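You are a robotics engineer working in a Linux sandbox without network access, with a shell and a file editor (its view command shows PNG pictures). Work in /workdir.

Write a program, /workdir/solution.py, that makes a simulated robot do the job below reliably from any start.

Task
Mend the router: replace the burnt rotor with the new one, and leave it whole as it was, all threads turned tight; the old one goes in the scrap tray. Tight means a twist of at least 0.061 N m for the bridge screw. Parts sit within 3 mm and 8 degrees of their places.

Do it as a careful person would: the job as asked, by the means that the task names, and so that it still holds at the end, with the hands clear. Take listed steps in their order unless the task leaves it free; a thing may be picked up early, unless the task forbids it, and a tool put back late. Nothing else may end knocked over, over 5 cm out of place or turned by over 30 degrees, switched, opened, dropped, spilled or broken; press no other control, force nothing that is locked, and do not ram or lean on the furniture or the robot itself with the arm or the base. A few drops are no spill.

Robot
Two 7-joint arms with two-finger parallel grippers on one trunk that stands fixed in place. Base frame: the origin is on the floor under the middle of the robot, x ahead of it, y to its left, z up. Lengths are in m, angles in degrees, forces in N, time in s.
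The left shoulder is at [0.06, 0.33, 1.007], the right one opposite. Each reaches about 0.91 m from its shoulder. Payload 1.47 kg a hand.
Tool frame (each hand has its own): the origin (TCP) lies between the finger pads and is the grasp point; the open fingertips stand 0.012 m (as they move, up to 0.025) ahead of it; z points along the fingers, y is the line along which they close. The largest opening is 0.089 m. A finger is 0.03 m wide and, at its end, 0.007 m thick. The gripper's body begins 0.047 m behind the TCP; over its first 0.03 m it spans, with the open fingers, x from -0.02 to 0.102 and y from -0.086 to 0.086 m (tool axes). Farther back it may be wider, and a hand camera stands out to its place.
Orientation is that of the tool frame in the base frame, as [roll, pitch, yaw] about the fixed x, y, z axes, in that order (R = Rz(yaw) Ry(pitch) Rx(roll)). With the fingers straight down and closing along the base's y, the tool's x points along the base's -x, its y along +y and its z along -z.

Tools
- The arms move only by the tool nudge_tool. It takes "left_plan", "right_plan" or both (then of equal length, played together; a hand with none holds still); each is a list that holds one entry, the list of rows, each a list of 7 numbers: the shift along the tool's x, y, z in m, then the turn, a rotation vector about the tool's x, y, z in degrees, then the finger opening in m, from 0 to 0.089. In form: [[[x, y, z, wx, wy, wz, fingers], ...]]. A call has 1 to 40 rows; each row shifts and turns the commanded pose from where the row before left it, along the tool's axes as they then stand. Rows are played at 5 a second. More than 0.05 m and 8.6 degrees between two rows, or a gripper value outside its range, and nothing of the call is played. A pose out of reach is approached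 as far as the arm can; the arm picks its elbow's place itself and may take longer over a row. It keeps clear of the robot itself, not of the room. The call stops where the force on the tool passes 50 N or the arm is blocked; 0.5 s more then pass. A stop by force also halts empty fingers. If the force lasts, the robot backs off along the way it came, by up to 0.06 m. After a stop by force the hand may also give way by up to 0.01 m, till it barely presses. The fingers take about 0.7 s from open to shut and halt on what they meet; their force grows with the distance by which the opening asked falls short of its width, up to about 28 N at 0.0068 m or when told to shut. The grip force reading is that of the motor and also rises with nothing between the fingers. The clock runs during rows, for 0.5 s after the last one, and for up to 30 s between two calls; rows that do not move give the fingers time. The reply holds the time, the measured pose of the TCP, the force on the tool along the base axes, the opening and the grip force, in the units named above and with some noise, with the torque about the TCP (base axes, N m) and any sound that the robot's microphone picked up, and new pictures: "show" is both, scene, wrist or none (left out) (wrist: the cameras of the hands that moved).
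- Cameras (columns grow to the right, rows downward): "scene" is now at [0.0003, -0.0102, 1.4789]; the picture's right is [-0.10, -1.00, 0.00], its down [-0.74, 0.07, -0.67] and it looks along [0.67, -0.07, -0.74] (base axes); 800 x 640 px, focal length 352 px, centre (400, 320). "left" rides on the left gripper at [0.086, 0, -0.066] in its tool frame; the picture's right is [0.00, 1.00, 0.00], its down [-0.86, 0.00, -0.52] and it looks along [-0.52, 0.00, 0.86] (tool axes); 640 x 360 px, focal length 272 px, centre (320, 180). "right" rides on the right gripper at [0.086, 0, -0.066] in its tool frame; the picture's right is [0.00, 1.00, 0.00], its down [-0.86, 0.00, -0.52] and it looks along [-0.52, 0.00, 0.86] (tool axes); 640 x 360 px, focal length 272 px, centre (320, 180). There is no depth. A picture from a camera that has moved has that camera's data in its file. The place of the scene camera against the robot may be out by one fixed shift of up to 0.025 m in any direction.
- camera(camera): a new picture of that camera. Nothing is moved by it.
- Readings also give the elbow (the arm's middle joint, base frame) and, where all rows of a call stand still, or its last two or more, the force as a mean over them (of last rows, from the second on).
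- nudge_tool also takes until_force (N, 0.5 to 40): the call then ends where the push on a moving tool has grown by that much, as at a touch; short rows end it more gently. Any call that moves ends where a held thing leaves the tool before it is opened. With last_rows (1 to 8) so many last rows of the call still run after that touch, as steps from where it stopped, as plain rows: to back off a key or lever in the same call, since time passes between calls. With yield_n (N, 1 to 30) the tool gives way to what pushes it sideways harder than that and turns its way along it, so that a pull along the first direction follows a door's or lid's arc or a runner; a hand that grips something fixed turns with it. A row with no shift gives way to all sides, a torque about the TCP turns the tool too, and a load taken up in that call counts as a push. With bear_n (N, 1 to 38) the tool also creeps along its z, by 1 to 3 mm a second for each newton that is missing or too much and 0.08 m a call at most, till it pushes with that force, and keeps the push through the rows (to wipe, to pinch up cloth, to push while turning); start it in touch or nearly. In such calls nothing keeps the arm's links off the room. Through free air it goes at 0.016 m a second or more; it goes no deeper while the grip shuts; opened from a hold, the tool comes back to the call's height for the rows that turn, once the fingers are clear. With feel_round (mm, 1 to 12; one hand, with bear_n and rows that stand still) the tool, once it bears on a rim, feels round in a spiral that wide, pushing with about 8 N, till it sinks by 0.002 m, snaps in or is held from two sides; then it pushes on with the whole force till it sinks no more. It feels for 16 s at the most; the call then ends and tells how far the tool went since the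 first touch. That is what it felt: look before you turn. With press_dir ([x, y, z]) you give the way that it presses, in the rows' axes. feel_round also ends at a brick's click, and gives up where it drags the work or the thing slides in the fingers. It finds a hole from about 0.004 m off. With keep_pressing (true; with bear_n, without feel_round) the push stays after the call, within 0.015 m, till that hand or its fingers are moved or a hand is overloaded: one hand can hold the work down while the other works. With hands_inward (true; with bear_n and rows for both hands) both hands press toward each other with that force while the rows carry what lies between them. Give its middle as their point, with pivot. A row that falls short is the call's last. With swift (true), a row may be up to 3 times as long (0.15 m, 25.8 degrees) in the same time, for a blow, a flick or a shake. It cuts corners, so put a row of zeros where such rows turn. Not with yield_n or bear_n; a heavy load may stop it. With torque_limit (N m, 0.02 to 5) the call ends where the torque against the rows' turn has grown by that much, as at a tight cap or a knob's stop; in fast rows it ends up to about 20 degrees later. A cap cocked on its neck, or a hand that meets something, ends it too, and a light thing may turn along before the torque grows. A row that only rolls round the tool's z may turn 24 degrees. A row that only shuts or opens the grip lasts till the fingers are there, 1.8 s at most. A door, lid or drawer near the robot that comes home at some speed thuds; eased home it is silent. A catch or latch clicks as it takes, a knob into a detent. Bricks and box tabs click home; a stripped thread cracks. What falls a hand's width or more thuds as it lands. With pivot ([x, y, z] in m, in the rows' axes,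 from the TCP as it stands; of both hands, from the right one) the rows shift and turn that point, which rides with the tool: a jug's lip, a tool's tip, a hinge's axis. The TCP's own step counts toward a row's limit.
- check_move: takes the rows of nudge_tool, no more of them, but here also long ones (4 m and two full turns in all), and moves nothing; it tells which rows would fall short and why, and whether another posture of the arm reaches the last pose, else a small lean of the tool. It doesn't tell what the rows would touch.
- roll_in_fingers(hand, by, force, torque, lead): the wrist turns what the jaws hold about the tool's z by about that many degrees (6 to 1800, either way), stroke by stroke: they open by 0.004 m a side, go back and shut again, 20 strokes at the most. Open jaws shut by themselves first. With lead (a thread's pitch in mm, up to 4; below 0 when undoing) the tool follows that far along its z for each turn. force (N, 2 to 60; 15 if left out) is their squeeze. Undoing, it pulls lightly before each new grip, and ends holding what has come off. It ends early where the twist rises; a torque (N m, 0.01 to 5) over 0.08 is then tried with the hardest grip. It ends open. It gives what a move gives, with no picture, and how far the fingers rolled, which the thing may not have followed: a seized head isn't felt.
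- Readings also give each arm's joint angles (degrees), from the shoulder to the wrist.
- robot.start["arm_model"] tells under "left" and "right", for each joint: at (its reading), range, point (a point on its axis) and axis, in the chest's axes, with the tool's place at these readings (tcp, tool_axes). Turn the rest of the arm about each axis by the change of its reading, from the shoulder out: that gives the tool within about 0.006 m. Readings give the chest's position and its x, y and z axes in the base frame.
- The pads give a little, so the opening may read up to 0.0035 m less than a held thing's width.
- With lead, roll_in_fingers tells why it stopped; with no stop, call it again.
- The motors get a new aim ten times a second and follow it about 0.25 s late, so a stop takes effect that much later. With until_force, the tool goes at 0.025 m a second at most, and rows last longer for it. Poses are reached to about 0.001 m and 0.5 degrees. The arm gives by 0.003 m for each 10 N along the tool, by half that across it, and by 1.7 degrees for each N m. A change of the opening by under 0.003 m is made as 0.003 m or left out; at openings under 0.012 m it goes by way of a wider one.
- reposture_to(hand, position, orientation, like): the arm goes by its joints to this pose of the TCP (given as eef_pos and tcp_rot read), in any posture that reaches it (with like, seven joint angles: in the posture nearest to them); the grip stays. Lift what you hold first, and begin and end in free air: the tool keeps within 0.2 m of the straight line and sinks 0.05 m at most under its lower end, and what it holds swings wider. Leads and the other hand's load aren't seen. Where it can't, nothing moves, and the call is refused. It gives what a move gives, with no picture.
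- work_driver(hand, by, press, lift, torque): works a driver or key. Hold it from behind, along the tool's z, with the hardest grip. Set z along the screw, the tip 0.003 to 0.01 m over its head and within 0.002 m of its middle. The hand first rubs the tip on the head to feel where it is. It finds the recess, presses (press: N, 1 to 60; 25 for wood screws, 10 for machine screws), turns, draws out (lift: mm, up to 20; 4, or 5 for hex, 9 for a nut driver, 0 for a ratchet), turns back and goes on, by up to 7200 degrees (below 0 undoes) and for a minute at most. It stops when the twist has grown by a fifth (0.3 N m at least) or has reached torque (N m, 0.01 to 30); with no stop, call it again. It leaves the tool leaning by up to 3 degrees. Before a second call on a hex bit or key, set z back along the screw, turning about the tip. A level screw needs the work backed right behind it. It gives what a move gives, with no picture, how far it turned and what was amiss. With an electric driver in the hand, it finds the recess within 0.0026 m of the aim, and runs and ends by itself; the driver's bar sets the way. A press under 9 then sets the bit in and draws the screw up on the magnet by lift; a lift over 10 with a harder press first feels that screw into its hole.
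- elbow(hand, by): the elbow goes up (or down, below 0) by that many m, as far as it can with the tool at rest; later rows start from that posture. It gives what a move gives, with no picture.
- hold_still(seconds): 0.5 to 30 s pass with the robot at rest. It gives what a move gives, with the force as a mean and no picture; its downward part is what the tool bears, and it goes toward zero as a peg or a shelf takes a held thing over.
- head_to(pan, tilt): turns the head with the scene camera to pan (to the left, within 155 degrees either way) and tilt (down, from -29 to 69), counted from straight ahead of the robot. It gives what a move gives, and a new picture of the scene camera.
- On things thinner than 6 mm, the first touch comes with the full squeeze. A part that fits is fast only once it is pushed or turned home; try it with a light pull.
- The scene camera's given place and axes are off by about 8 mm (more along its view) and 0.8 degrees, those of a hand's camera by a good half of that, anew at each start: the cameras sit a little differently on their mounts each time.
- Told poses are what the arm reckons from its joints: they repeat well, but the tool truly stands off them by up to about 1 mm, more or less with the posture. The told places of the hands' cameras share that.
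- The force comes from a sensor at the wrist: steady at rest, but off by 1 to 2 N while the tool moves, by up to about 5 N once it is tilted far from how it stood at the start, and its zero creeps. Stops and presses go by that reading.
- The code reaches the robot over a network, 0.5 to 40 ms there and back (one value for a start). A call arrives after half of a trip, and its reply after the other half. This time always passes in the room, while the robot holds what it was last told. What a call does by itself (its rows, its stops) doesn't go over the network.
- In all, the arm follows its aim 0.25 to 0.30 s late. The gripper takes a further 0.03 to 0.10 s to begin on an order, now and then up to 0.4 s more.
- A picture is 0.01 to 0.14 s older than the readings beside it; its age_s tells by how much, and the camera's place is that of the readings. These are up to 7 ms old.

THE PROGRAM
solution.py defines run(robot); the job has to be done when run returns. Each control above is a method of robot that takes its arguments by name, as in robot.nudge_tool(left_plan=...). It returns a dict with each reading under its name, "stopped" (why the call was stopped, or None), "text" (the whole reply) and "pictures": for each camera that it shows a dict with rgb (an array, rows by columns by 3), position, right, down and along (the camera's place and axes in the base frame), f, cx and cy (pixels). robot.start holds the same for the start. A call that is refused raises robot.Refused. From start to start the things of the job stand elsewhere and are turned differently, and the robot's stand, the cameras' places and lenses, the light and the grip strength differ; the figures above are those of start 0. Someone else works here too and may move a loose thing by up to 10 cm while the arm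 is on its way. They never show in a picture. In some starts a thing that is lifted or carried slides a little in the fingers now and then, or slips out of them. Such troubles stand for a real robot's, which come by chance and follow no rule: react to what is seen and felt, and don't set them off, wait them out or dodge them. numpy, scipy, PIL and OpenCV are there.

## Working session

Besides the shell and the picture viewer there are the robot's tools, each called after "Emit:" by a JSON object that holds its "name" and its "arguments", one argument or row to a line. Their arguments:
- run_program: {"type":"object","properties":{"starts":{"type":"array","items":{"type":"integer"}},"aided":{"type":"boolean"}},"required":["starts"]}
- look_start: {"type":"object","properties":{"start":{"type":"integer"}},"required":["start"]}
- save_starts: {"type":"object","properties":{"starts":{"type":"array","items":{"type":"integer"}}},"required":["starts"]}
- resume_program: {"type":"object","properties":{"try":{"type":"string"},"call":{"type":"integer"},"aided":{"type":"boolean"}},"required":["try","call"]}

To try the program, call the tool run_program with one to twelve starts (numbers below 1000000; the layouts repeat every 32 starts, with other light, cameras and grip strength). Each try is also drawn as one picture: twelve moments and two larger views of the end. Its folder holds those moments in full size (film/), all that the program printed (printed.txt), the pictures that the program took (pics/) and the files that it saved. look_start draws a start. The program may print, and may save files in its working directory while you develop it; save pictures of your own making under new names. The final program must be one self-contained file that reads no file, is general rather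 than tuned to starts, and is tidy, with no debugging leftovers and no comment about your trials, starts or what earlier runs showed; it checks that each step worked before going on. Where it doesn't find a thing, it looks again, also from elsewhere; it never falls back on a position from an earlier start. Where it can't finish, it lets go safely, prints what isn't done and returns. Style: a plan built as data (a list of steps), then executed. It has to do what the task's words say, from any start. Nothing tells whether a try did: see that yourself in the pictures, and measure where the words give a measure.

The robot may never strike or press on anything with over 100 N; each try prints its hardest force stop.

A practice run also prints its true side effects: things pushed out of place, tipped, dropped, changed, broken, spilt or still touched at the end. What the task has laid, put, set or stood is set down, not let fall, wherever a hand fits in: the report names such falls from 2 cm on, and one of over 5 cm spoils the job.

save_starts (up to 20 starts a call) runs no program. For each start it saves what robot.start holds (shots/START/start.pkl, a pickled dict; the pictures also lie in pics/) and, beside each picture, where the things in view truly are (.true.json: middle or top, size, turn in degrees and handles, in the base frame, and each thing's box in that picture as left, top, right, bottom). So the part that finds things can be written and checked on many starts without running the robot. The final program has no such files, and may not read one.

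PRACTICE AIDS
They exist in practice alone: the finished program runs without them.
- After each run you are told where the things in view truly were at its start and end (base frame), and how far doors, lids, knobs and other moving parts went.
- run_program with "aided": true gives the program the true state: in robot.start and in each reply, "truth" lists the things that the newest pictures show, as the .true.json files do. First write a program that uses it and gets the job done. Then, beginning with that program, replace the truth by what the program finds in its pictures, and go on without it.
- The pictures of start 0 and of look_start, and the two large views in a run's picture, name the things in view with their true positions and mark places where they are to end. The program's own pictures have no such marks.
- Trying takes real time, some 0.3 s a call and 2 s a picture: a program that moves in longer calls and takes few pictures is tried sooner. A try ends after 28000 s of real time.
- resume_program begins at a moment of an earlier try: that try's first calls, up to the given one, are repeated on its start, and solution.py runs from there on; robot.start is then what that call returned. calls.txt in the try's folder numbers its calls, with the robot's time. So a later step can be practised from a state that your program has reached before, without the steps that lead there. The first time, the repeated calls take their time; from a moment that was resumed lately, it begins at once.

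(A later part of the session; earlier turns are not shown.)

```bash
cd /workdir && cat src/d_job.py
```

```text
# ---------------------------------------------------------------- the job

BENCH = 0.74
SURVEY = [pose((0.42, 0.22, 1.08), 9, 15), pose((0.42, -0.08, 1.08), 9, 15)]
FINGER = 0.025       # from the TCP to the tips of shut fingers
PLATE = 0.1203       # from the bench to the top of the bridge's plate
SCREW_GAP = 0.013


class Search:
    """Where a hole may lie, given where it was missed."""

    def __init__(self, spread, tolerance):
        ticks = np.arange(-20, 21) * 0.2 * MM
        self.spots = np.stack(np.meshgrid(ticks, ticks, [0.0], indexing='ij'), -1)[:, :, 0]
        self.odds = (1 + ((self.spots[..., :2] / spread) ** 2).sum(2) / 4) ** -3
        self.tolerance = tolerance

    def best(self):
        chance = cv2.GaussianBlur(self.odds, (0, 0), self.tolerance / (0.4 * MM))
        return self.spots.reshape(-1, 3)[chance.argmax()]

    def missed(self, spot):
        away = np.linalg.norm(self.spots[..., :2] - spot[:2], axis=2)
        self.odds *= 1 - 0.85 * np.exp(-(away / self.tolerance) ** 4)


class Job:
    def __init__(self, robot):
        self.left, self.right = Hand(robot, 'left'), Hand(robot, 'right')
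        self.places = {}      # the frame of each thing that stands somewhere
        self.screws = {}      # for each side, the point where its screw enters the bridge
        self.overview = []
        self.held = None      # the frame of the carried thing in the tool's

    # ------------------------------------------------------------ the lie of the land

    @property
    def router(self):
        return self.places[BODY]

    def seat(self, thing):
        return self.router @ frame(thing.seat * UP)

    def set_router(self, place, parts):
        self.places[BODY] = place
        self.places.update({part: self.seat(part) for part in parts})

    def scenery(self, *without):
        return [(thing.shape, place) for thing, place in self.places.items() if thing not in without]

    def room(self, goal, opening, *without):
        """The gap between a hand at this pose and the things around."""
        balls = hand_balls(opening)
        middles = apply(tool_frame(goal), balls[:, :3] * MM)
        return MM * min((distance(shape, apply(inverse(place), middles) / MM) - balls[:, 3]).min()
                        for shape, place in self.scenery(*without))

    def travel(self, hand, goal, hang=0.04):
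        """Takes the hand over everything to a pose high above the goal."""
        clear = hang + max((origin(place)[2] + thing.height for thing, place in self.places.items()), default=0)
        ends = []
        for end in (hand.goal, goal):
            heights = np.linspace(0.04, 0.012, 8) + clear - end[2]
            ends.append(raised(end, next((z for z in heights if hand.spare_reach(raised(end, z)) > 0), heights[-1])))
        while hand.spare_reach(ends[1]) < 0 and hang > 0.1:
            ends[1][:3] += MM * heading(bearing(hand.shoulder - ends[1][:3]))
        hand.move(*ends[int(hand.goal[2] > ends[0][2]):], still=2)

    def survey(self):
        hand = self.left
        self.right.move(self.right.rest)
        for view in SURVEY:
            hand.move(view, still=2)
            self.overview.append(hand.look())
        place = find(ROUTER, self.overview, (0.62, 0.05, BENCH), 0.25)
        if place is None:
            raise Trouble('the router is not to be seen')
        yaw = yaw_of(place, 90, 180)
        for turn, lean, back, height in ((-90, 25, 0.08, 0.21), (0, 0, 0, 0.22), (90, 0, 0, 0.22), (180, 20, 0.07, 0.21)):
            hand.move(pose(origin(place) + height * UP - back * heading(yaw + turn), yaw + turn, lean), still=2)
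            self.overview.append(hand.look())
        place = fit(ROUTER.shape, upright(origin(place), yaw), self.overview, (10, 10, 5, 0, 0, 5), 20,
                    mount_slack=(4, 4, 4, 0.5, 0.5, 0.5))
        self.set_router(place, (OLD_ROTOR, RING, BRIDGE, CAP))
        for picture in self.overview:
            picture.screens.append((ROUTER.shape, place))
        for thing, height in ((NEW_ROTOR, 0), (TRAY, 0), (DRIVER, DRIVER.seat)):
            found = find(thing, self.overview, origin(place) + height * UP, 0.36)
            if found is None:
                raise Trouble(f'the {thing.name} is not to be seen')
            self.places[thing] = found

    def free_spot(self, thing):
        """A frame on bare bench, in easy reach and away from the other things."""
        grid = bench_grid(origin(self.router), 0.3)
        bare = colour_map('bench', self.overview, grid) > 0.35
        space = cv2.distanceTransform(np.pad(bare, 1).astype(np.uint8), cv2.DIST_L2, 5)[1:-1, 1:-1] * CELL
        spots = grid[space > thing.radius + 0.025]
        wish = apply(self.router, (0.1, 0.13, 0))
        for shape, place in self.scenery(thing):
            spots = spots[distance(shape, apply(inverse(place), spots + 0.01 * UP) / MM) * MM > thing.radius + 0.045]
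        for spot in spots[np.linalg.norm(spots - wish, axis=1).argsort()][::5]:
            goal = pose(spot + (thing.grip + thing.depth) * UP, yaw_of(self.router))
            if self.left.spare_reach(raised(goal, 0.2)) > 0.01 and self.room(goal, WIDE, thing) > 0.03:
                return upright(spot, goal[3])
        raise Trouble(f'there is no free spot for the {thing.name}')

    # ------------------------------------------------------------ carrying

    @staticmethod
    def grip_pose(thing, place, yaw, lean=0):
        return pose_with(thing.depth * UP, origin(place) + thing.grip * UP, yaw, lean)

    def carry_pose(self, point, yaw):
        """The pose that stands the carried thing upright on a point."""
        across, _, along = self.held[:3, 2]
        return pose_with(origin(self.held), point, yaw, np.degrees(np.arctan2(-across, -along)))

    def grasp(self, hand, thing, yaw, lean=0):
        """Comes down round the thing and shuts the fingers on it."""
        place = self.places[thing]
        goal = self.grip_pose(thing, place, yaw, lean)
        hand.move(raised(goal, 0.03))
        if hand.feel(-0.03, 3, 3 * MM):
            raise Trouble(f'the fingers met something on their way round the {thing.name}')
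        if abs(hand.fingers(SHUT) - thing.width) > 0.003:
            raise Trouble(f'the fingers did not get the {thing.name}')
        self.held = inverse(hand.tool) @ upright(origin(place), yaw_of(hand.tool))
        self.held[1, 3] = 0
        del self.places[thing]
        self.look_in_hand(hand, thing)

    def look_in_hand(self, hand, thing):
        picture = hand.look(self.scenery())
        place = fit(thing.shape, hand.tool @ self.held, [picture], (3, 0, 3, 0, 4, 0), pivot=thing.grip)
        change = inverse(hand.tool @ self.held @ frame(thing.grip * UP)) @ place @ frame(thing.grip * UP)
        if np.linalg.norm(origin(change)) > 0.0028 or abs(change[0, 2]) > 0.05:
            self.held = inverse(hand.tool) @ place
        return change

    def take_out(self, thing):
        hand, yaw = self.left, yaw_of(self.router)
        hand.opening = min(thing.width + 0.018, WIDE)
        self.travel(hand, self.grip_pose(thing, self.seat(thing), yaw))
        self.grasp(hand, thing, yaw)
        if hand.feel(0.012, 30 if thing is CAP else 6, 2 * MM):
            raise Trouble(f'the {thing.name} does not come off')
        hand.move(raised(hand.goal, max(thing.ledges) - 0.004), step=0.006)
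        self.travel(hand, hand.goal, thing.grip + thing.depth)
        self.look_in_hand(hand, thing)

    def set_down(self, thing):
        hand, spot = self.left, self.free_spot(thing)
        self.travel(hand, self.carry_pose(origin(spot), yaw_of(spot)), thing.grip + thing.depth)
        self.look_in_hand(hand, thing)
        hand.move(self.carry_pose(origin(spot) + 0.012 * UP, yaw_of(spot)))
        if not hand.feel(-0.022, 2.5):
            raise Trouble(f'the {thing.name} did not meet the bench')
        self.places[thing] = upright(origin(hand.tool @ self.held), yaw_of(hand.tool))
        hand.fingers(min(thing.width + 0.018, WIDE))
        hand.move(raised(hand.goal, 0.05), step=0.02, still=2)
        hand.look(self.scenery(thing))

    def scrap(self):
        """Stands the rotor's foot in the tray and lowers its head, letting it swivel between the pads."""
        hand, tray, length = self.left, self.places[TRAY], OLD_ROTOR.grip
        grip, floor = apply(self.held, length * UP), origin(tray) + 0.008 * UP

        def laying(way, lean, tilt, foot=0.055):
            point = floor + (foot - length * np.sin(tilt)) * heading(way) + length * np.cos(tilt) * UP
            return pose_with(grip, point, nearest(way + 180, 160), -lean)

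        def merit(askew, end, lean):
            first, last = (laying(yaw_of(tray) + end + askew, lean, np.radians(tilt)) for tilt in (min(lean, 40), 80))
            reach = min(hand.spare_reach(goal) for goal in (raised(first, 0.04), last))
            return min(self.room(last, 0.032, TRAY), 0.03) + 3 * min(reach, 0.01) - abs(askew) * 4e-4 - lean * 1e-4

        askew, end, lean = max(product(range(-18, 19, 6), (0, 180), range(0, 57, 14)), key=lambda way: merit(*way))
        way = yaw_of(tray) + end + askew
        first = laying(way, lean, np.radians(min(lean, 40)))
        self.travel(hand, first, 0.108)
        hand.look()
        hand.move(raised(first, 0.03))
        if not hand.feel(-0.04, 3):
            raise Trouble('the burnt rotor did not meet the floor of the tray')
        point = apply(hand.tool, grip) - floor
        tilt = np.arccos(min((point[2] + 0.003) / length, 1))
        foot = point @ heading(way) + length * np.sin(tilt)
        rows = [hand.row(laying(way, lean, angle, np.interp(angle, (0.85, 1.4), (foot, 0.055))))
                for angle in np.linspace(tilt, 1.4, 36)]
        hand.play(rows, until_force=12)
        hand.resync()
        hand.fingers(0.031)
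        hand.move(raised(hand.goal, 0.08), step=0.02, still=2)
        hand.look()

    def pick_up(self, thing):
        hand = self.left
        hand.opening = min(thing.width + 0.022, WIDE)
        for _ in range(4):
            last = self.places[thing]
            yaw, lean = self.approach(thing)
            self.travel(hand, self.grip_pose(thing, last, yaw, lean))
            for half in (0.13, 0.02):
                place = find(thing, [hand.look(self.scenery(thing))], origin(last) * (1, 1, 0) + origin(self.router) * UP, half)
                if place is None:
                    raise Trouble(f'the {thing.name} is not to be seen')
                self.places[thing] = upright(origin(place), yaw_of(place, yaw_of(last), 180) if thing.period else yaw_of(last))
                if np.linalg.norm(origin(place) - origin(last)) > 0.01:
                    break
                hand.move(raised(self.grip_pose(thing, place, yaw, lean), 0.05), still=2)
            else:
                self.grasp(hand, thing, *self.approach(thing))
                hand.move(raised(hand.goal, 0.02), step=0.005)
                return
        raise Trouble(f'the {thing.name} does not stay where it is')

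    def approach(self, thing):
        """The yaw and lean at which to take a thing from the bench."""
        place, hand = self.places[thing], self.left
        if thing is not NEW_ROTOR:
            return yaw_of(place), 0

        def merit(yaw, lean):
            goal = self.grip_pose(thing, place, yaw, lean)
            return (min(self.room(goal, 0.045, thing), 0.03) + 3 * min(hand.spare_reach(raised(goal, 0.135)), 0.005)
                    - lean * 5e-4 - abs(yaw - yaw_of(self.router)) * 1e-5)

        return max(product(range(9, 300, 15), (0, 12, 24, 36)), key=lambda way: merit(*way))

    def put_in(self, thing):
        hand, search = self.left, Search((0.8 * MM, 0.4 * MM), 0.6 * MM)
        seat, height = self.seat(thing), max(thing.ledges)
        yaw = yaw_of(self.router)
        if hand.spare_reach(self.carry_pose(origin(seat) + (height + 0.04) * UP, yaw)) < 0:
            yaw += 180
        self.travel(hand, self.carry_pose(origin(seat), yaw), thing.grip + thing.depth)
        self.look_in_hand(hand, thing)
        hand.move(self.carry_pose(origin(seat) + (height + 0.01) * UP, yaw), step=0.02, still=2)
        self.look_in_hand(hand, thing)
        for _ in range(25):
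            hand.move(self.carry_pose(apply(seat, search.best() + (height + 0.003) * UP), yaw))
            hand.feel(-height - 0.007, 2.5)
            offset = origin(inverse(seat) @ hand.tool @ self.held)
            height = offset[2]
            if height < (0.004 if thing is CAP else 0.003):
                break
            search.missed(offset)
            hand.move(raised(hand.goal, 0.003))
        else:
            raise Trouble(f'the {thing.name} does not go in')
        self.places[thing] = seat
        hand.fingers(min(thing.width + 0.018, WIDE))
        hand.move(raised(hand.goal, 0.05), step=0.02, still=2)
        hand.look()

    # ------------------------------------------------------------ the screws

    def screw_pose(self, side, turn=0, rise=0.5 * MM):
        """The fingers stand off to the outside, clear of the bridge's boss."""
        return pose_with((0.01 * side, 0, FINGER), self.screws[side] + rise * UP, yaw_of(self.router) + turn)

    def reach_screw(self, side):
        hand = self.left
        hand.opening = 0.016
        if np.linalg.norm(hand.position - self.screw_pose(side)[:3]) > 0.1:
            self.travel(hand, self.screw_pose(side))
        hand.move(raised(hand.goal, max(self.screw_pose(side, 0, 0.018)[2] - hand.goal[2], 0)), self.screw_pose(side, 0, 0.018))

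    def feel_screw(self, side):
        """Finds the plate with the fingertips, and the screw by where the shut fingers pull the hand."""
        hand = self.left
        self.screws[side] = apply(self.router, (side * SCREW_SPAN, 0, PLATE))
        self.reach_screw(side)
        hand.opening = SCREW_GAP
        hand.move(self.screw_pose(side, 0, 0.008))
        if not hand.feel(-0.014, 2, 0.5 * MM) or abs(hand.position[2] - self.screw_pose(side, 0, 0)[2]) > 0.0035:
            raise Trouble('the fingertips did not meet the bridge beside its screw')
        self.screws[side][2] = hand.position[2] - FINGER
        normals, offsets = [], []
        for turn in (-30, 30, -30, 30):
            hand.move(self.screw_pose(side, turn))
            if not 0.006 < hand.fingers(SHUT) < 0.0095:
                raise Trouble('the fingers did not get the screw')
            normals.append(hand.tool[:2, 1])
            offsets.append(normals[-1] @ apply(hand.tool, (0.01 * side, 0, FINGER))[:2])
            hand.fingers(SCREW_GAP)
        self.screws[side][:2] = np.linalg.lstsq(normals, offsets, rcond=None)[0]
        if len(self.screws) == 2:
            middle = (self.screws[1] + self.screws[-1]) / 2 - PLATE * UP
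            yaw = (bearing(self.screws[1] - self.screws[-1]) + yaw_of(self.router)) / 2
            self.set_router(upright(middle, yaw), (OLD_ROTOR, RING, BRIDGE))

    def twirl(self, side, strokes, way):
        """Turns a screw between the fingertips, a sixth of a turn a stroke; going in, they press it down."""
        hand, rise = self.left, (0.5 if way > 0 else 1.3) * MM
        hand.move(self.screw_pose(side, -30 * way, rise))
        rows = []
        for _ in range(strokes):
            rows += [hand.row(hand.goal, SHUT)]
            rows += [hand.row(self.screw_pose(side, turn * way)) for turn in (-10, 10, 30, 30)]
            rows += [hand.row(hand.goal, SCREW_GAP)]
            rows += [hand.row(self.screw_pose(side, turn * way, rise)) for turn in (10, -10, -30, -30)]
        hand.play(rows, swift=True)

    def thread_holds(self):
        hand, start = self.left, self.left.goal
        if hand.fingers(SHUT) < 0.006:
            raise Trouble('the screw is not between the fingers')
        holds = hand.feel(0.004, 3)
        hand.move(start, step=MM)
        hand.fingers(SCREW_GAP)
        return holds

    def undo_screw(self, side):
        for strokes in (40, 8, 8):
            self.twirl(side, strokes, 1)
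            if not self.thread_holds():
                return
        raise Trouble('the screw does not come out')

    def run_screw_in(self, side):
        hand = self.left
        self.reach_screw(side)
        hand.feel(-0.016, 2)
        hand.fingers(SHUT)
        hand.fingers(SCREW_GAP)
        for _ in range(4):
            self.twirl(side, 8, -1)
            if self.thread_holds():
                return self.twirl(side, 36, -1)
        raise Trouble('the screw does not catch in its thread')

    def press_cap(self):
        hand = self.left
        top = origin(self.seat(CAP)) + CAP.height * UP
        goal = pose(top + FINGER * UP, hand.goal[3])
        hand.move(raised(goal, 0.02))
        hand.fingers(SHUT)
        hand.feel(-0.035, 28)
        hand.move(raised(goal, 0.04))
        hand.fingers(WIDE)
        hand.look()

    def withdraw(self):
        self.travel(self.left, self.left.rest)
        self.left.move(self.left.rest)


PLAN = [
    ('find the router and the things round it', Job.survey),
    ('pull the cap off', Job.take_out, CAP),
    ('set the cap down', Job.set_down, CAP),
    ('find the first screw', Job.feel_screw, 1),
    ('undo the first screw', Job.undo_screw, 1),
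    ('find the second screw', Job.feel_screw, -1),
    ('undo the second screw', Job.undo_screw, -1),
    ('lift the bridge off', Job.take_out, BRIDGE),
    ('set the bridge down', Job.set_down, BRIDGE),
    ('lift the brush ring off', Job.take_out, RING),
    ('set the brush ring down', Job.set_down, RING),
    ('draw the burnt rotor out', Job.take_out, OLD_ROTOR),
    ('lay the burnt rotor in the tray', Job.scrap),
    ('pick up the new rotor', Job.pick_up, NEW_ROTOR),
    ('put the new rotor in', Job.put_in, NEW_ROTOR),
    ('pick up the brush ring', Job.pick_up, RING),
    ('put the brush ring on', Job.put_in, RING),
    ('pick up the bridge', Job.pick_up, BRIDGE),
    ('put the bridge on', Job.put_in, BRIDGE),
    ('run the first screw in', Job.run_screw_in, 1),
    ('run the second screw in', Job.run_screw_in, -1),
    ('pick up the cap', Job.pick_up, CAP),
    ('put the cap on', Job.put_in, CAP),
    ('press the cap home', Job.press_cap),
    ('take the hands away', Job.withdraw),
]


def run(robot):
    job = Job(robot)
    for number, (name, step, *arguments) in enumerate(PLAN):
        try:
            step(job, *arguments)
        except (Trouble, robot.Refused) as trouble:
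            print(f'Could not {name}: {trouble}.')
            return
```

```bash
cd /workdir && cat harness.py build.py lg.py dv2.py pm.py
```

```text
# ======================================================================= development harness
import pickle as _pk, base64 as _b64, traceback as _tb, time as _time
np.set_printoptions(precision=4, suppress=True, linewidth=200)
class _D: calls=0; pics=0; step=0; truth={}; t=0; log=None; job=None
def _log(*a):
    print(*a, file=_D.log); _D.log.flush()
def _six(F): return '[%s | %s]' % (' '.join('%.2f'%v for v in F[:3,3]*1e3), ' '.join('%.2f'%v for v in Rotation.from_matrix(F[:3,:3]).as_rotvec(degrees=True)))
def _truth(reply):
    seen={}
    for t in reply.get('truth') or []:
        if 'centre' not in t: continue
        seen.setdefault(t['name'],[]).append((*t['centre'],t['yaw'],t['tilt']))
    for n,v in seen.items():
        if _D.truth.get(n)!=v and n!='leaflet': _log('        T',n,v)
        _D.truth[n]=v
class _Robot:
    def __init__(s, robot): s._r=robot; s.start=robot.start; s.Refused=robot.Refused
    def __getattr__(s, name):
        f=getattr(s._r,name)
        def call(**kw):
            r=_D.reply=f(**kw); _D.calls+=1; _D.t=r.get('time_s',_D.t)
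            side='left' if 'left_plan' in kw or kw.get('camera')=='left' or kw.get('hand')=='left' else 'right'
            if name=='nudge_tool':
                h=getattr(_D.job,side); g=lambda k:np.array(r[f'{side}_{k}']); rows=kw[side+'_plan'][0]
                who=[f.name for f in _tb.extract_stack()[:-1] if f.name not in('run','play','call','_dev_run','<module>','wrapped')][-2:]
                tool=frame(g('eef_pos'), Rotation.from_euler('xyz', g('tcp_rot'), True).as_rotvec(True))
                _log('%4d %6.1f %-24s %s n%-2d'%(_D.calls,_D.t,'.'.join(who),side[0],len(rows)),g('eef_pos'),'y%.0f l%.0f'%tuple(h.goal[3:]),'e',np.round((g('eef_pos')-h.goal[:3])*1e3,1),
                     'F',g('force'),'T',g('torque'),'g',g('opening'),r.get('heard',''),(r['stopped'] or '')[14:70])
            _truth(r); return r
        return call
_look=Hand.look
def _dev_look(self,*a,**k):
    p=_look(self,*a,**k); _D.pics+=1; name='p%02d_%03d.pkl'%(_D.step,_D.pics); p.name=name
    _pk.dump(dict(_D.reply['pictures'][self.side],tool=self.tool,mount=self.mount.copy(),screens=p.screens,truth=_D.reply.get('truth'),opening=self.read('opening'),held=getattr(_D.job,'held',None)),open(name,'wb'))
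    _log('     picture',name); return p
Hand.look=_dev_look
_find=find
def find(thing,pictures,*a,**k):
    t0=_time.process_time(); r=_find(thing,pictures,*a,**k)
    _log('     find',thing.name,None if r is None else (_six(r),'support %.2f'%support(thing.shape,r,pictures,2)),'%.1fs'%(_time.process_time()-t0)); return r
_lih=Job.look_in_hand
def _dev_lih(self,hand,thing,*a,**k):
    before=self.held.copy(); r=_lih(self,hand,thing,*a,**k)
    _log('     HELD',thing.name,'was',_six(before@frame(thing.grip*UP)),'change',_six(r),'' if np.allclose(before,self.held) else 'TAKEN'); return r
Job.look_in_hand=_dev_lih
_missed=Search.missed
def _dev_missed(self,spot): _log('     MISSED',np.round(spot*1e3,2)); print('  miss',np.round(spot*1e3,1)); _missed(self,spot)
Search.missed=_dev_missed
_THINGS={t.name:t for t in globals().values() if isinstance(t,Thing)}
class _P(_pk.Pickler):
    def persistent_id(s,o):
        if isinstance(o,Thing): return 'T'+o.name
        if isinstance(o,_Robot): return 'R'
        if isinstance(o,dict) and 'left_eef_pos' in o: return 'S'
def _save(job,name):
    def flat(o): return {k:v for k,v in o.__dict__.items()}
    st={k:v for k,v in job.__dict__.items() if k not in('left','right','overview')}
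    st['_hands']={s:flat(getattr(job,s)) for s in('left','right')}
    st['_over']=[(cv2.imencode('.jpg',p.rgb,[1,92])[1].tobytes(),p.told,p.focal,p.middle,p.screens) for p in job.overview]
    st['_calls']=_D.calls
    _P(open(name,'wb')).dump(st)
def _restore(job,robot,blob):
    import io
    class U(_pk.Unpickler):
        def persistent_load(s,i): return robot if i=='R' else robot.start if i=='S' else _THINGS[i[1:]]
    st=U(io.BytesIO(_b64.b64decode(blob))).load()
    for s,d in st.pop('_hands').items(): getattr(job,s).__dict__.update(d)
    job.overview[:]=[Picture(dict(rgb=cv2.imdecode(np.frombuffer(b,np.uint8),1),position=T[:3,3],right=T[:3,0],down=T[:3,1],along=T[:3,2],f=f,cx=m[0]+.5,cy=m[1]+.5),job.left.mount,sc) for b,T,f,m,sc in st.pop('_over')]
    _D.calls=st.pop('_calls'); job.__dict__.update(st)
def _wrap(number,name,step):
    def wrapped(job,*a):
        _D.step=number
        if not hasattr(_D,'done%d'%number): _save(job,'s%02d.pk'%number); setattr(_D,'done%d'%number,1)
        _log('=== %d %s (call %d, t %.0f)'%(number,name,_D.calls,_D.t))
        try: return step(job,*a)
        except Exception as e:
            _log('!!!',_tb.format_exc()); print('!!! step',number,name,'t',_D.t,repr(e)[:150]); raise
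    return wrapped
_run=run
_init=Job.__init__
def _dev_init(self,robot):
    _D.job=self; _init(self,robot)
    if _RESUME: _restore(self,robot,_RESUME)
Job.__init__=_dev_init
def run(robot):
    _D.log=open('log.txt','w'); _truth(robot.start)
    PLAN[:]=[(name,_wrap(i,name,step),*a) for i,(name,step,*a) in enumerate(PLAN)][_FIRST:_LAST]
    try: _run(_Robot(robot))
    except Exception: print('CRASH',_tb.format_exc()[-400:])
    print('end: t',_D.t,'calls',_D.calls,'pictures',_D.pics)
"""build.py final | build.py [last=N] [resume=RUN:STEP] [extra=file]"""
import sys,glob,base64,re
src=''.join(open(f).read() for f in sorted(glob.glob('/workdir/src/*.py')))
o=dict(a.split('=') for a in sys.argv[1:] if '=' in a)
if 'final' not in sys.argv:
    first,blob=0,None
    if 'resume' in o:
        run,step=o['resume'].split(':'); first=int(o.get('first',step)); d=sorted(glob.glob(f'/workdir/runs/{run}*'))[0]
        blob=base64.b64encode(open(f'{d}/s{int(step):02d}.pk','rb').read())
        print(d,[l for l in open(d+'/log.txt') if l.startswith(f'=== {step} ')][0])
    if 'extra' in o: src+='\n\n'+open(o['extra']).read()
    src+=open('/workdir/harness.py').read()+f'_FIRST,_LAST,_RESUME={first},{o.get("last")},{blob!r}\n'
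open('/workdir/solution.py','w').write(src)
compile(src,'solution.py','exec')
import sys,re,glob
d=sorted(glob.glob(f'/workdir/runs/{sys.argv[1]}*'))[0] if not sys.argv[1].startswith('runs') else sys.argv[1]
steps=[int(x) for x in sys.argv[2].split(',')] if len(sys.argv)>2 and sys.argv[2]!='all' else None
lim=int(sys.argv[3]) if len(sys.argv)>3 else 10**6
cur=None;n=0
for l in open(d+'/log.txt'):
    if l.startswith('==='): cur=int(l.split()[1]); n=0
    if steps is None or cur in steps:
        if l.startswith(('  File','    ~','    try','    raise','Traceback','!!! Trace','    self.','    hand.','    return')) or '^^' in l or not l.strip(): continue
        l=re.sub(r' +',' ',l.rstrip()).replace('[ ','[').replace(' ]',']')
        l=re.sub(r'\[(-?0\.\d+) (-?0\.\d*) (-?[01]\.\d*)\] y',lambda m:'%.1f %.1f %.1f y'%tuple(1e3*float(x) for x in m.groups()),l)
        l=re.sub(r'\(left hand\): |\(right hand\): ','',l); l=re.sub(r'the force on the tool changed.*','TOUCH',l)
        if '-T' not in sys.argv: l=re.sub(r' T \[[^\]]*\] g',' g',l)
        n+=1
        if n<=lim: print(l[:190])
import pickle,glob,sys,time
exec(open('/workdir/src/a_base.py').read()+open('/workdir/src/b_vision.py').read())
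np.set_printoptions(precision=3, suppress=True, linewidth=170)
def fingers(opening):
    return [box(17, 14, -60, 27, 0, i*(opening/MM/2+13)) for i in BOTH]
def load(f,mount=None):
    d=pickle.load(open(f,'rb'))
    if 'tool' not in d:
        d['tool']=frame(d['tcp']); d['tool'][:3,:3]=Rotation.from_euler('xyz',d['rot'],degrees=True).as_matrix()
    p=Picture(d,(d['mount'].copy() if 'mount' in d else np.eye(4)) if mount is None else mount,d.get('screens') or [(fingers(d['opening']),d['tool'])]); p.d=d; p.name=f; return p
def draw(p,items,sc=3,half=(110,110),centre=None,gamma=0.8):
    c=p.project(apply(items[0][1],[[0,0,np.mean([s[5]+s[6] for s in items[0][0]])*0.5e-3]]))[0] if centre is None else np.array(centre)
    M=np.array([[sc,0,-(c[0]-half[0])*sc],[0,sc,-(c[1]-half[1])*sc]],float)
    im=cv2.warpAffine(p.rgb[...,::-1],M,(int(2*half[0]*sc),int(2*half[1]*sc)),flags=cv2.INTER_CUBIC); im=(255*(im/255.)**gamma).astype(np.uint8)
    for shape,place in items:
        for u in p.contour(shape,place)[1]*sc+M[:,2]: cv2.circle(im,(int(round(u[0])),int(round(u[1]))),0 if sc<3 else 1,(255,0,255),-1)
    cv2.putText(im,p.name.replace('runs/',''),(3,12),0,0.4,(0,255,255),1)
    return im
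def sheet(ims,cols,out='v/a.jpg'):
    h=max(i.shape[0] for i in ims); w=max(i.shape[1] for i in ims)
    M=np.zeros((h*((len(ims)+cols-1)//cols),w*cols,3),np.uint8)
    for k,im in enumerate(ims): M[k//cols*h:k//cols*h+im.shape[0],k%cols*w:k%cols*w+im.shape[1]]=im
    cv2.imwrite(out,M,[cv2.IMWRITE_JPEG_QUALITY,92])
def truth(ps,name):
    for p in ps if isinstance(ps,list) else [ps]:
        for t in p.d['truth'] or []:
            if t['name']==name: return np.array(t.get('centre',t.get('top')))
def sixdof(F): return np.r_[F[:3,3]*1e3,Rotation.from_matrix(F[:3,:3]).as_rotvec(degrees=True)]
import sys,cv2,numpy as np,pickle
out,cols,sc=sys.argv[1],int(sys.argv[2]),float(sys.argv[3]); ims=[]
for f in sys.argv[4:]:
    crop=None
    if '@' in f: f,c=f.split('@'); crop=[int(x) for x in c.split(',')]
    im=pickle.load(open(f,'rb'))['rgb'][...,::-1].copy() if f.endswith('pkl') else cv2.imread(f)
    if crop: im=im[crop[1]:crop[3],crop[0]:crop[2]]
    im=cv2.resize(im,None,fx=sc,fy=sc,interpolation=cv2.INTER_CUBIC if sc>1 else cv2.INTER_AREA)
    cv2.putText(im,f.replace('runs/','').replace('/pics',''),(3,12),0,0.4,(0,255,255),1); ims.append(im)
h=max(i.shape[0] for i in ims); w=max(i.shape[1] for i in ims)
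M=np.zeros((h*((len(ims)+cols-1)//cols),w*cols,3),np.uint8)
for k,im in enumerate(ims): M[k//cols*h:k//cols*h+im.shape[0],k%cols*w:k%cols*w+im.shape[1]]=im
cv2.imwrite(out,M,[cv2.IMWRITE_JPEG_QUALITY,90])
```

View /workdir/start0/pics/000_scene.png

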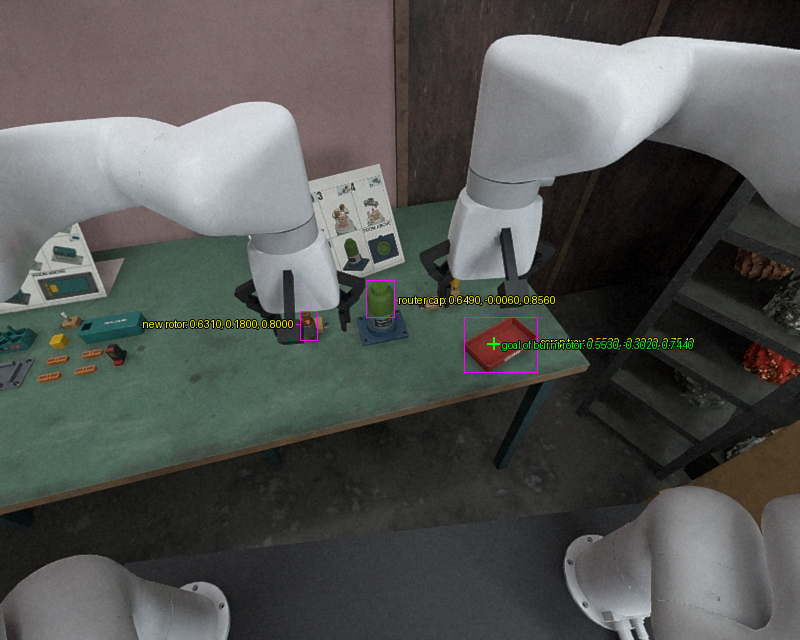

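```bash
cd /workdir && ls runs | tail -20 && ls runs/026_start3* && ls old && cat lay.py && python lay.py
```

```text
022_start21
022_start3
022_start8
023_start2
023_start21
023_start3
023_start8
024_start2
024_start21
024_start3
024_start8
025_start3
026_start0
026_start1
026_start11
026_start2
026_start21
026_start3
026_start8
026_start9
calls.txt
film
film.png
log.txt
p00_001.pkl
p00_002.pkl
p00_003.pkl
p00_004.pkl
p00_005.pkl
p00_006.pkl
p01_007.pkl
p01_008.pkl
p02_009.pkl
p02_010.pkl
p07_011.pkl
p07_012.pkl
p08_013.pkl
p08_014.pkl
p09_015.pkl
p09_016.pkl
p10_017.pkl
p10_018.pkl
p11_019.pkl
p11_020.pkl
p12_021.pkl
p12_022.pkl
p13_023.pkl
p13_024.pkl
p13_025.pkl
p14_026.pkl
p14_027.pkl
p14_028.pkl
p15_029.pkl
p15_030.pkl
p15_031.pkl
p16_032.pkl
p16_033.pkl
p16_034.pkl
p17_035.pkl
p17_036.pkl
p17_037.pkl
p18_038.pkl
p18_039.pkl
p18_040.pkl
p21_041.pkl
p21_042.pkl
p21_043.pkl
p22_044.pkl
p22_045.pkl
p22_046.pkl
p23_047.pkl
pics
printed.txt
s00.pk
s01.pk
s02.pk
s03.pk
s04.pk
s05.pk
s06.pk
s07.pk
s08.pk
s09.pk
s10.pk
s11.pk
s12.pk
s13.pk
s14.pk
s15.pk
s16.pk
s17.pk
s18.pk
s19.pk
s20.pk
s21.pk
s22.pk
s23.pk
s24.pk
solution.py
e1.py
e10.py
e11.py
e12.py
e13.py
e14.py
e2.py
e3.py
e4.py
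e5.py
e6.py
e7.py
e8.py
e9.py
import json,glob,pickle,numpy as np
LAY={}
for s in range(32):
    T={}
    for f in glob.glob(f'/workdir/shots/{s}/pics/*.true.json'):
        for t in json.load(open(f))['things']: T[t['name']]=t
    d=pickle.load(open(f'/workdir/shots/{s}/start.pkl','rb'))
    LAY[s]=(T,d)
if __name__=='__main__':
    SL=np.array([.06,.33]);SR=np.array([.06,-.33])
    for s,(T,d) in LAY.items():
        def c(n): return np.array(T[n]['centre'][:2]) if n in T else np.array([np.nan]*2)
        r,n,t,v=c('router cap'),c('new rotor'),c('scrap tray'),c('hex screwdriver')
        f=lambda a:'(%.3f,%6.3f)'%tuple(a)
        print('%2d'%s,'R',f(r),'L%.3f R%.3f'%(np.linalg.norm(r-SL),np.linalg.norm(r-SR)),'N',f(n-r),'L%.3f'%np.linalg.norm(n-SL),'T',f(t-r),'%4d'%T.get('scrap tray',{}).get('yaw',999),'L%.3f'%np.linalg.norm(t-SL),'D',f(v-r),'LH',np.round(d['left_eef_pos'],2),d['left_joint angles'][6],'RH',np.round(d['right_eef_pos'],2),d['right_joint angles'][6])
 0 R (0.649,-0.006) L0.678 R0.672 N (-0.018, 0.186) L0.590 T (-0.096,-0.296)  -63 L0.802 D (nan,   nan) LH [0.38 0.1  1.07] -140.3 RH [ 0.37 -0.14  1.12] -140.2
 1 R (0.599, 0.044) L0.610 R0.656 N (-0.100,-0.009) L0.529 T (-0.070,-0.167)  -73 L0.652 D (0.083,-0.210) LH [0.37 0.13 1.17] -139.5 RH [ 0.37 -0.12  1.1 ] -139.5
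 2 R (0.649, 0.044) L0.655 R0.698 N (0.109,-0.032) L0.767 T (-0.063,-0.275)  -47 L0.769 D (nan,   nan) LH [0.37 0.11 1.17] -142.0 RH [ 0.37 -0.13  1.12] -139.7
 3 R (0.699, 0.144) L0.666 R0.796 N (0.063, 0.165) L0.702 T (nan,   nan)  999 Lnan D (nan,   nan) LH [0.4  0.23 1.07] -143.9 RH [ 0.39 -0.06  1.17] -141.0
 4 R (0.699, 0.144) L0.666 R0.796 N (0.000, 0.224) L0.640 T (-0.078,-0.253)  -71 L0.712 D (nan,   nan) LH [0.38 0.26 1.11] -152.6 RH [ 0.38 -0.08  1.07] -141.2
 5 R (0.549,-0.006) L0.593 R0.587 N (0.113,-0.002) L0.690 T (-0.083,-0.191) -111 L0.665 D (0.083,-0.209) LH [0.38 0.1  1.15] -141.5 RH [ 0.34 -0.19  1.15] -137.8
 6 R (0.649,-0.006) L0.678 R0.672 N (-0.067, 0.238) L0.531 T (-0.139,-0.207)  -72 L0.705 D (nan,   nan) LH [0.37 0.12 1.12] -138.1 RH [ 0.36 -0.16  1.13] -140.9
 7 R (0.549, 0.144) L0.523 R0.681 N (0.001,-0.084) L0.559 T (-0.017,-0.274)  -73 L0.659 D (0.083,-0.210) LH [0.4  0.28 1.07] -156.1 RH [ 0.39 -0.07  1.11] -141.4
 8 R (0.549, 0.094) L0.543 R0.647 N (0.109, 0.208) L0.599 T (-0.050,-0.289)  -76 L0.684 D (0.083,-0.210) LH [0.33 0.21 1.14] -138.3 RH [ 0.37 -0.11  1.14] -140.5
 9 R (0.649, 0.044) L0.655 R0.698 N (-0.075,-0.007) L0.592 T (nan,   nan)  999 Lnan D (nan,   nan) LH [0.36 0.15 1.16] -138.7 RH [ 0.35 -0.18  1.15] -138.1
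10 R (0.549, 0.044) L0.566 R0.616 N (-0.096, 0.249) L0.395 T (-0.082,-0.213)  -70 L0.644 D (0.083,-0.210) LH [0.4  0.23 1.1 ] -135.3 RH [ 0.38 -0.11  1.09] -139.8
11 R (0.649,-0.006) L0.678 R0.672 N (-0.094,-0.047) L0.626 T (nan,   nan)  999 Lnan D (nan,   nan) LH [0.37 0.14 1.14] -137.7 RH [ 0.35 -0.18  1.12] -138.0
12 R (0.649, 0.094) L0.635 R0.726 N (0.117, 0.191) L0.707 T (-0.057,-0.309)  -54 L0.762 D (0.083,-0.209) LH [0.35 0.17 1.18] -136.1 RH [ 0.38 -0.1   1.09] -140.9
13 R (0.649,-0.006) L0.678 R0.672 N (-0.096, 0.073) L0.559 T (-0.078,-0.220) -108 L0.755 D (nan,   nan) LH [0.37 0.12 1.13] -141.2 RH [ 0.35 -0.17  1.1 ] -140.5
14 R (0.599, 0.144) L0.570 R0.718 N (0.023, 0.086) L0.571 T (-0.084,-0.175)  -48 L0.581 D (0.083,-0.210) LH [0.39 0.25 1.12] -139.4 RH [ 0.49 -0.09  1.15] -148.5
15 R (0.549, 0.094) L0.543 R0.647 N (-0.069, 0.152) L0.428 T (-0.086,-0.232)  -50 L0.618 D (0.083,-0.209) LH [0.39 0.25 1.11] -151.6 RH [ 0.38 -0.07  1.12] -141.3
16 R (0.649, 0.044) L0.655 R0.698 N (0.126, 0.044) L0.755 T (-0.100,-0.227)  -72 L0.709 D (nan,   nan) LH [0.37 0.14 1.13] -136.3 RH [ 0.36 -0.16  1.11] -140.4
17 R (0.649, 0.044) L0.655 R0.698 N (0.030,-0.075) L0.717 T (-0.063,-0.326) -101 L0.807 D (0.083,-0.210) LH [0.45 0.67 1.08] 138.1 RH [ 0.41 -0.22  1.1 ] -139.4
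18 R (0.599,-0.006) L0.635 R0.629 N (-0.062, 0.070) L0.546 T (nan,   nan)  999 Lnan D (nan,   nan) LH [0.37 0.12 1.17] -141.8 RH [ 0.36 -0.16  1.16] -139.8
19 R (0.649, 0.044) L0.655 R0.698 N (0.091, 0.021) L0.730 T (nan,   nan)  999 Lnan D (nan,   nan) LH [0.37 0.13 1.16] -145.2 RH [ 0.35 -0.18  1.17] -138.6
20 R (0.549,-0.006) L0.593 R0.587 N (-0.046, 0.131) L0.488 T (nan,   nan)  999 Lnan D (0.083,-0.209) LH [0.36 0.16 1.1 ] -137.2 RH [ 0.34 -0.19  1.17] -138.2
21 R (0.549, 0.044) L0.566 R0.616 N (-0.040,-0.091) L0.586 T (-0.071,-0.311)  -95 L0.729 D (0.083,-0.210) LH [0.36 0.15 1.1 ] -140.9 RH [ 0.4  -0.24  1.09] -139.3
22 R (0.549,-0.056) L0.623 R0.561 N (0.091, 0.009) L0.692 T (-0.091,-0.173) -103 L0.686 D (0.083,-0.209) LH [0.37 0.11 1.14] -141.5 RH [ 0.35 -0.18  1.12] -138.1
23 R (0.649, 0.044) L0.655 R0.698 N (-0.159, 0.026) L0.502 T (-0.061,-0.244)  -71 L0.748 D (nan,   nan) LH [0.42 0.2  1.07] -153.8 RH [ 0.36 -0.15  1.12] -138.9
24 R (0.599, 0.044) L0.610 R0.656 N (-0.049, 0.167) L0.504 T (-0.101,-0.215)  -43 L0.665 D (0.083,-0.210) LH [0.34 0.2  1.15] -136.5 RH [ 0.37 -0.13  1.15] -141.0
25 R (0.599,-0.006) L0.635 R0.629 N (-0.109, 0.084) L0.498 T (-0.070,-0.196) -114 L0.709 D (0.083,-0.210) LH [0.36 0.15 1.11] -135.6 RH [ 0.35 -0.17  1.12] -136.0
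26 R (0.549, 0.144) L0.523 R0.681 N (0.082, 0.220) L0.572 T (-0.104,-0.205)  -94 L0.549 D (0.083,-0.210) LH [0.32 0.22 1.13] -136.2 RH [ 0.38 -0.07  1.08] -141.3
27 R (0.649, 0.044) L0.655 R0.698 N (-0.144, 0.109) L0.479 T (-0.148,-0.160)  -71 L0.627 D (nan,   nan) LH [0.36 0.17 1.14] -145.1 RH [ 0.36 -0.16  1.12] -140.9
28 R (0.649, 0.044) L0.655 R0.698 N (0.098, 0.037) L0.731 T (-0.061,-0.218)  -93 L0.730 D (nan,   nan) LH [0.36 0.14 1.15] -139.1 RH [ 0.37 -0.12  1.12] -139.7
29 R (0.549,-0.006) L0.593 R0.587 N (-0.166, 0.054) L0.429 T (-0.088,-0.238)  -95 L0.700 D (0.083,-0.210) LH [0.38 0.11 1.13] -141.3 RH [ 0.41 -0.22  1.09] -139.6
30 R (0.649, 0.044) L0.655 R0.698 N (0.077, 0.006) L0.722 T (-0.107,-0.272)  -63 L0.737 D (nan,   nan) LH [0.37 0.13 1.13] -138.6 RH [ 0.36 -0.16  1.1 ] -140.5
31 R (0.649, 0.094) L0.635 R0.726 N (-0.142, 0.022) L0.496 T (-0.129,-0.175)  -70 L0.617 D (0.083,-0.210) LH [0.35 0.17 1.16] -134.3 RH [ 0.38 -0.1   1.1 ] -140.3
```

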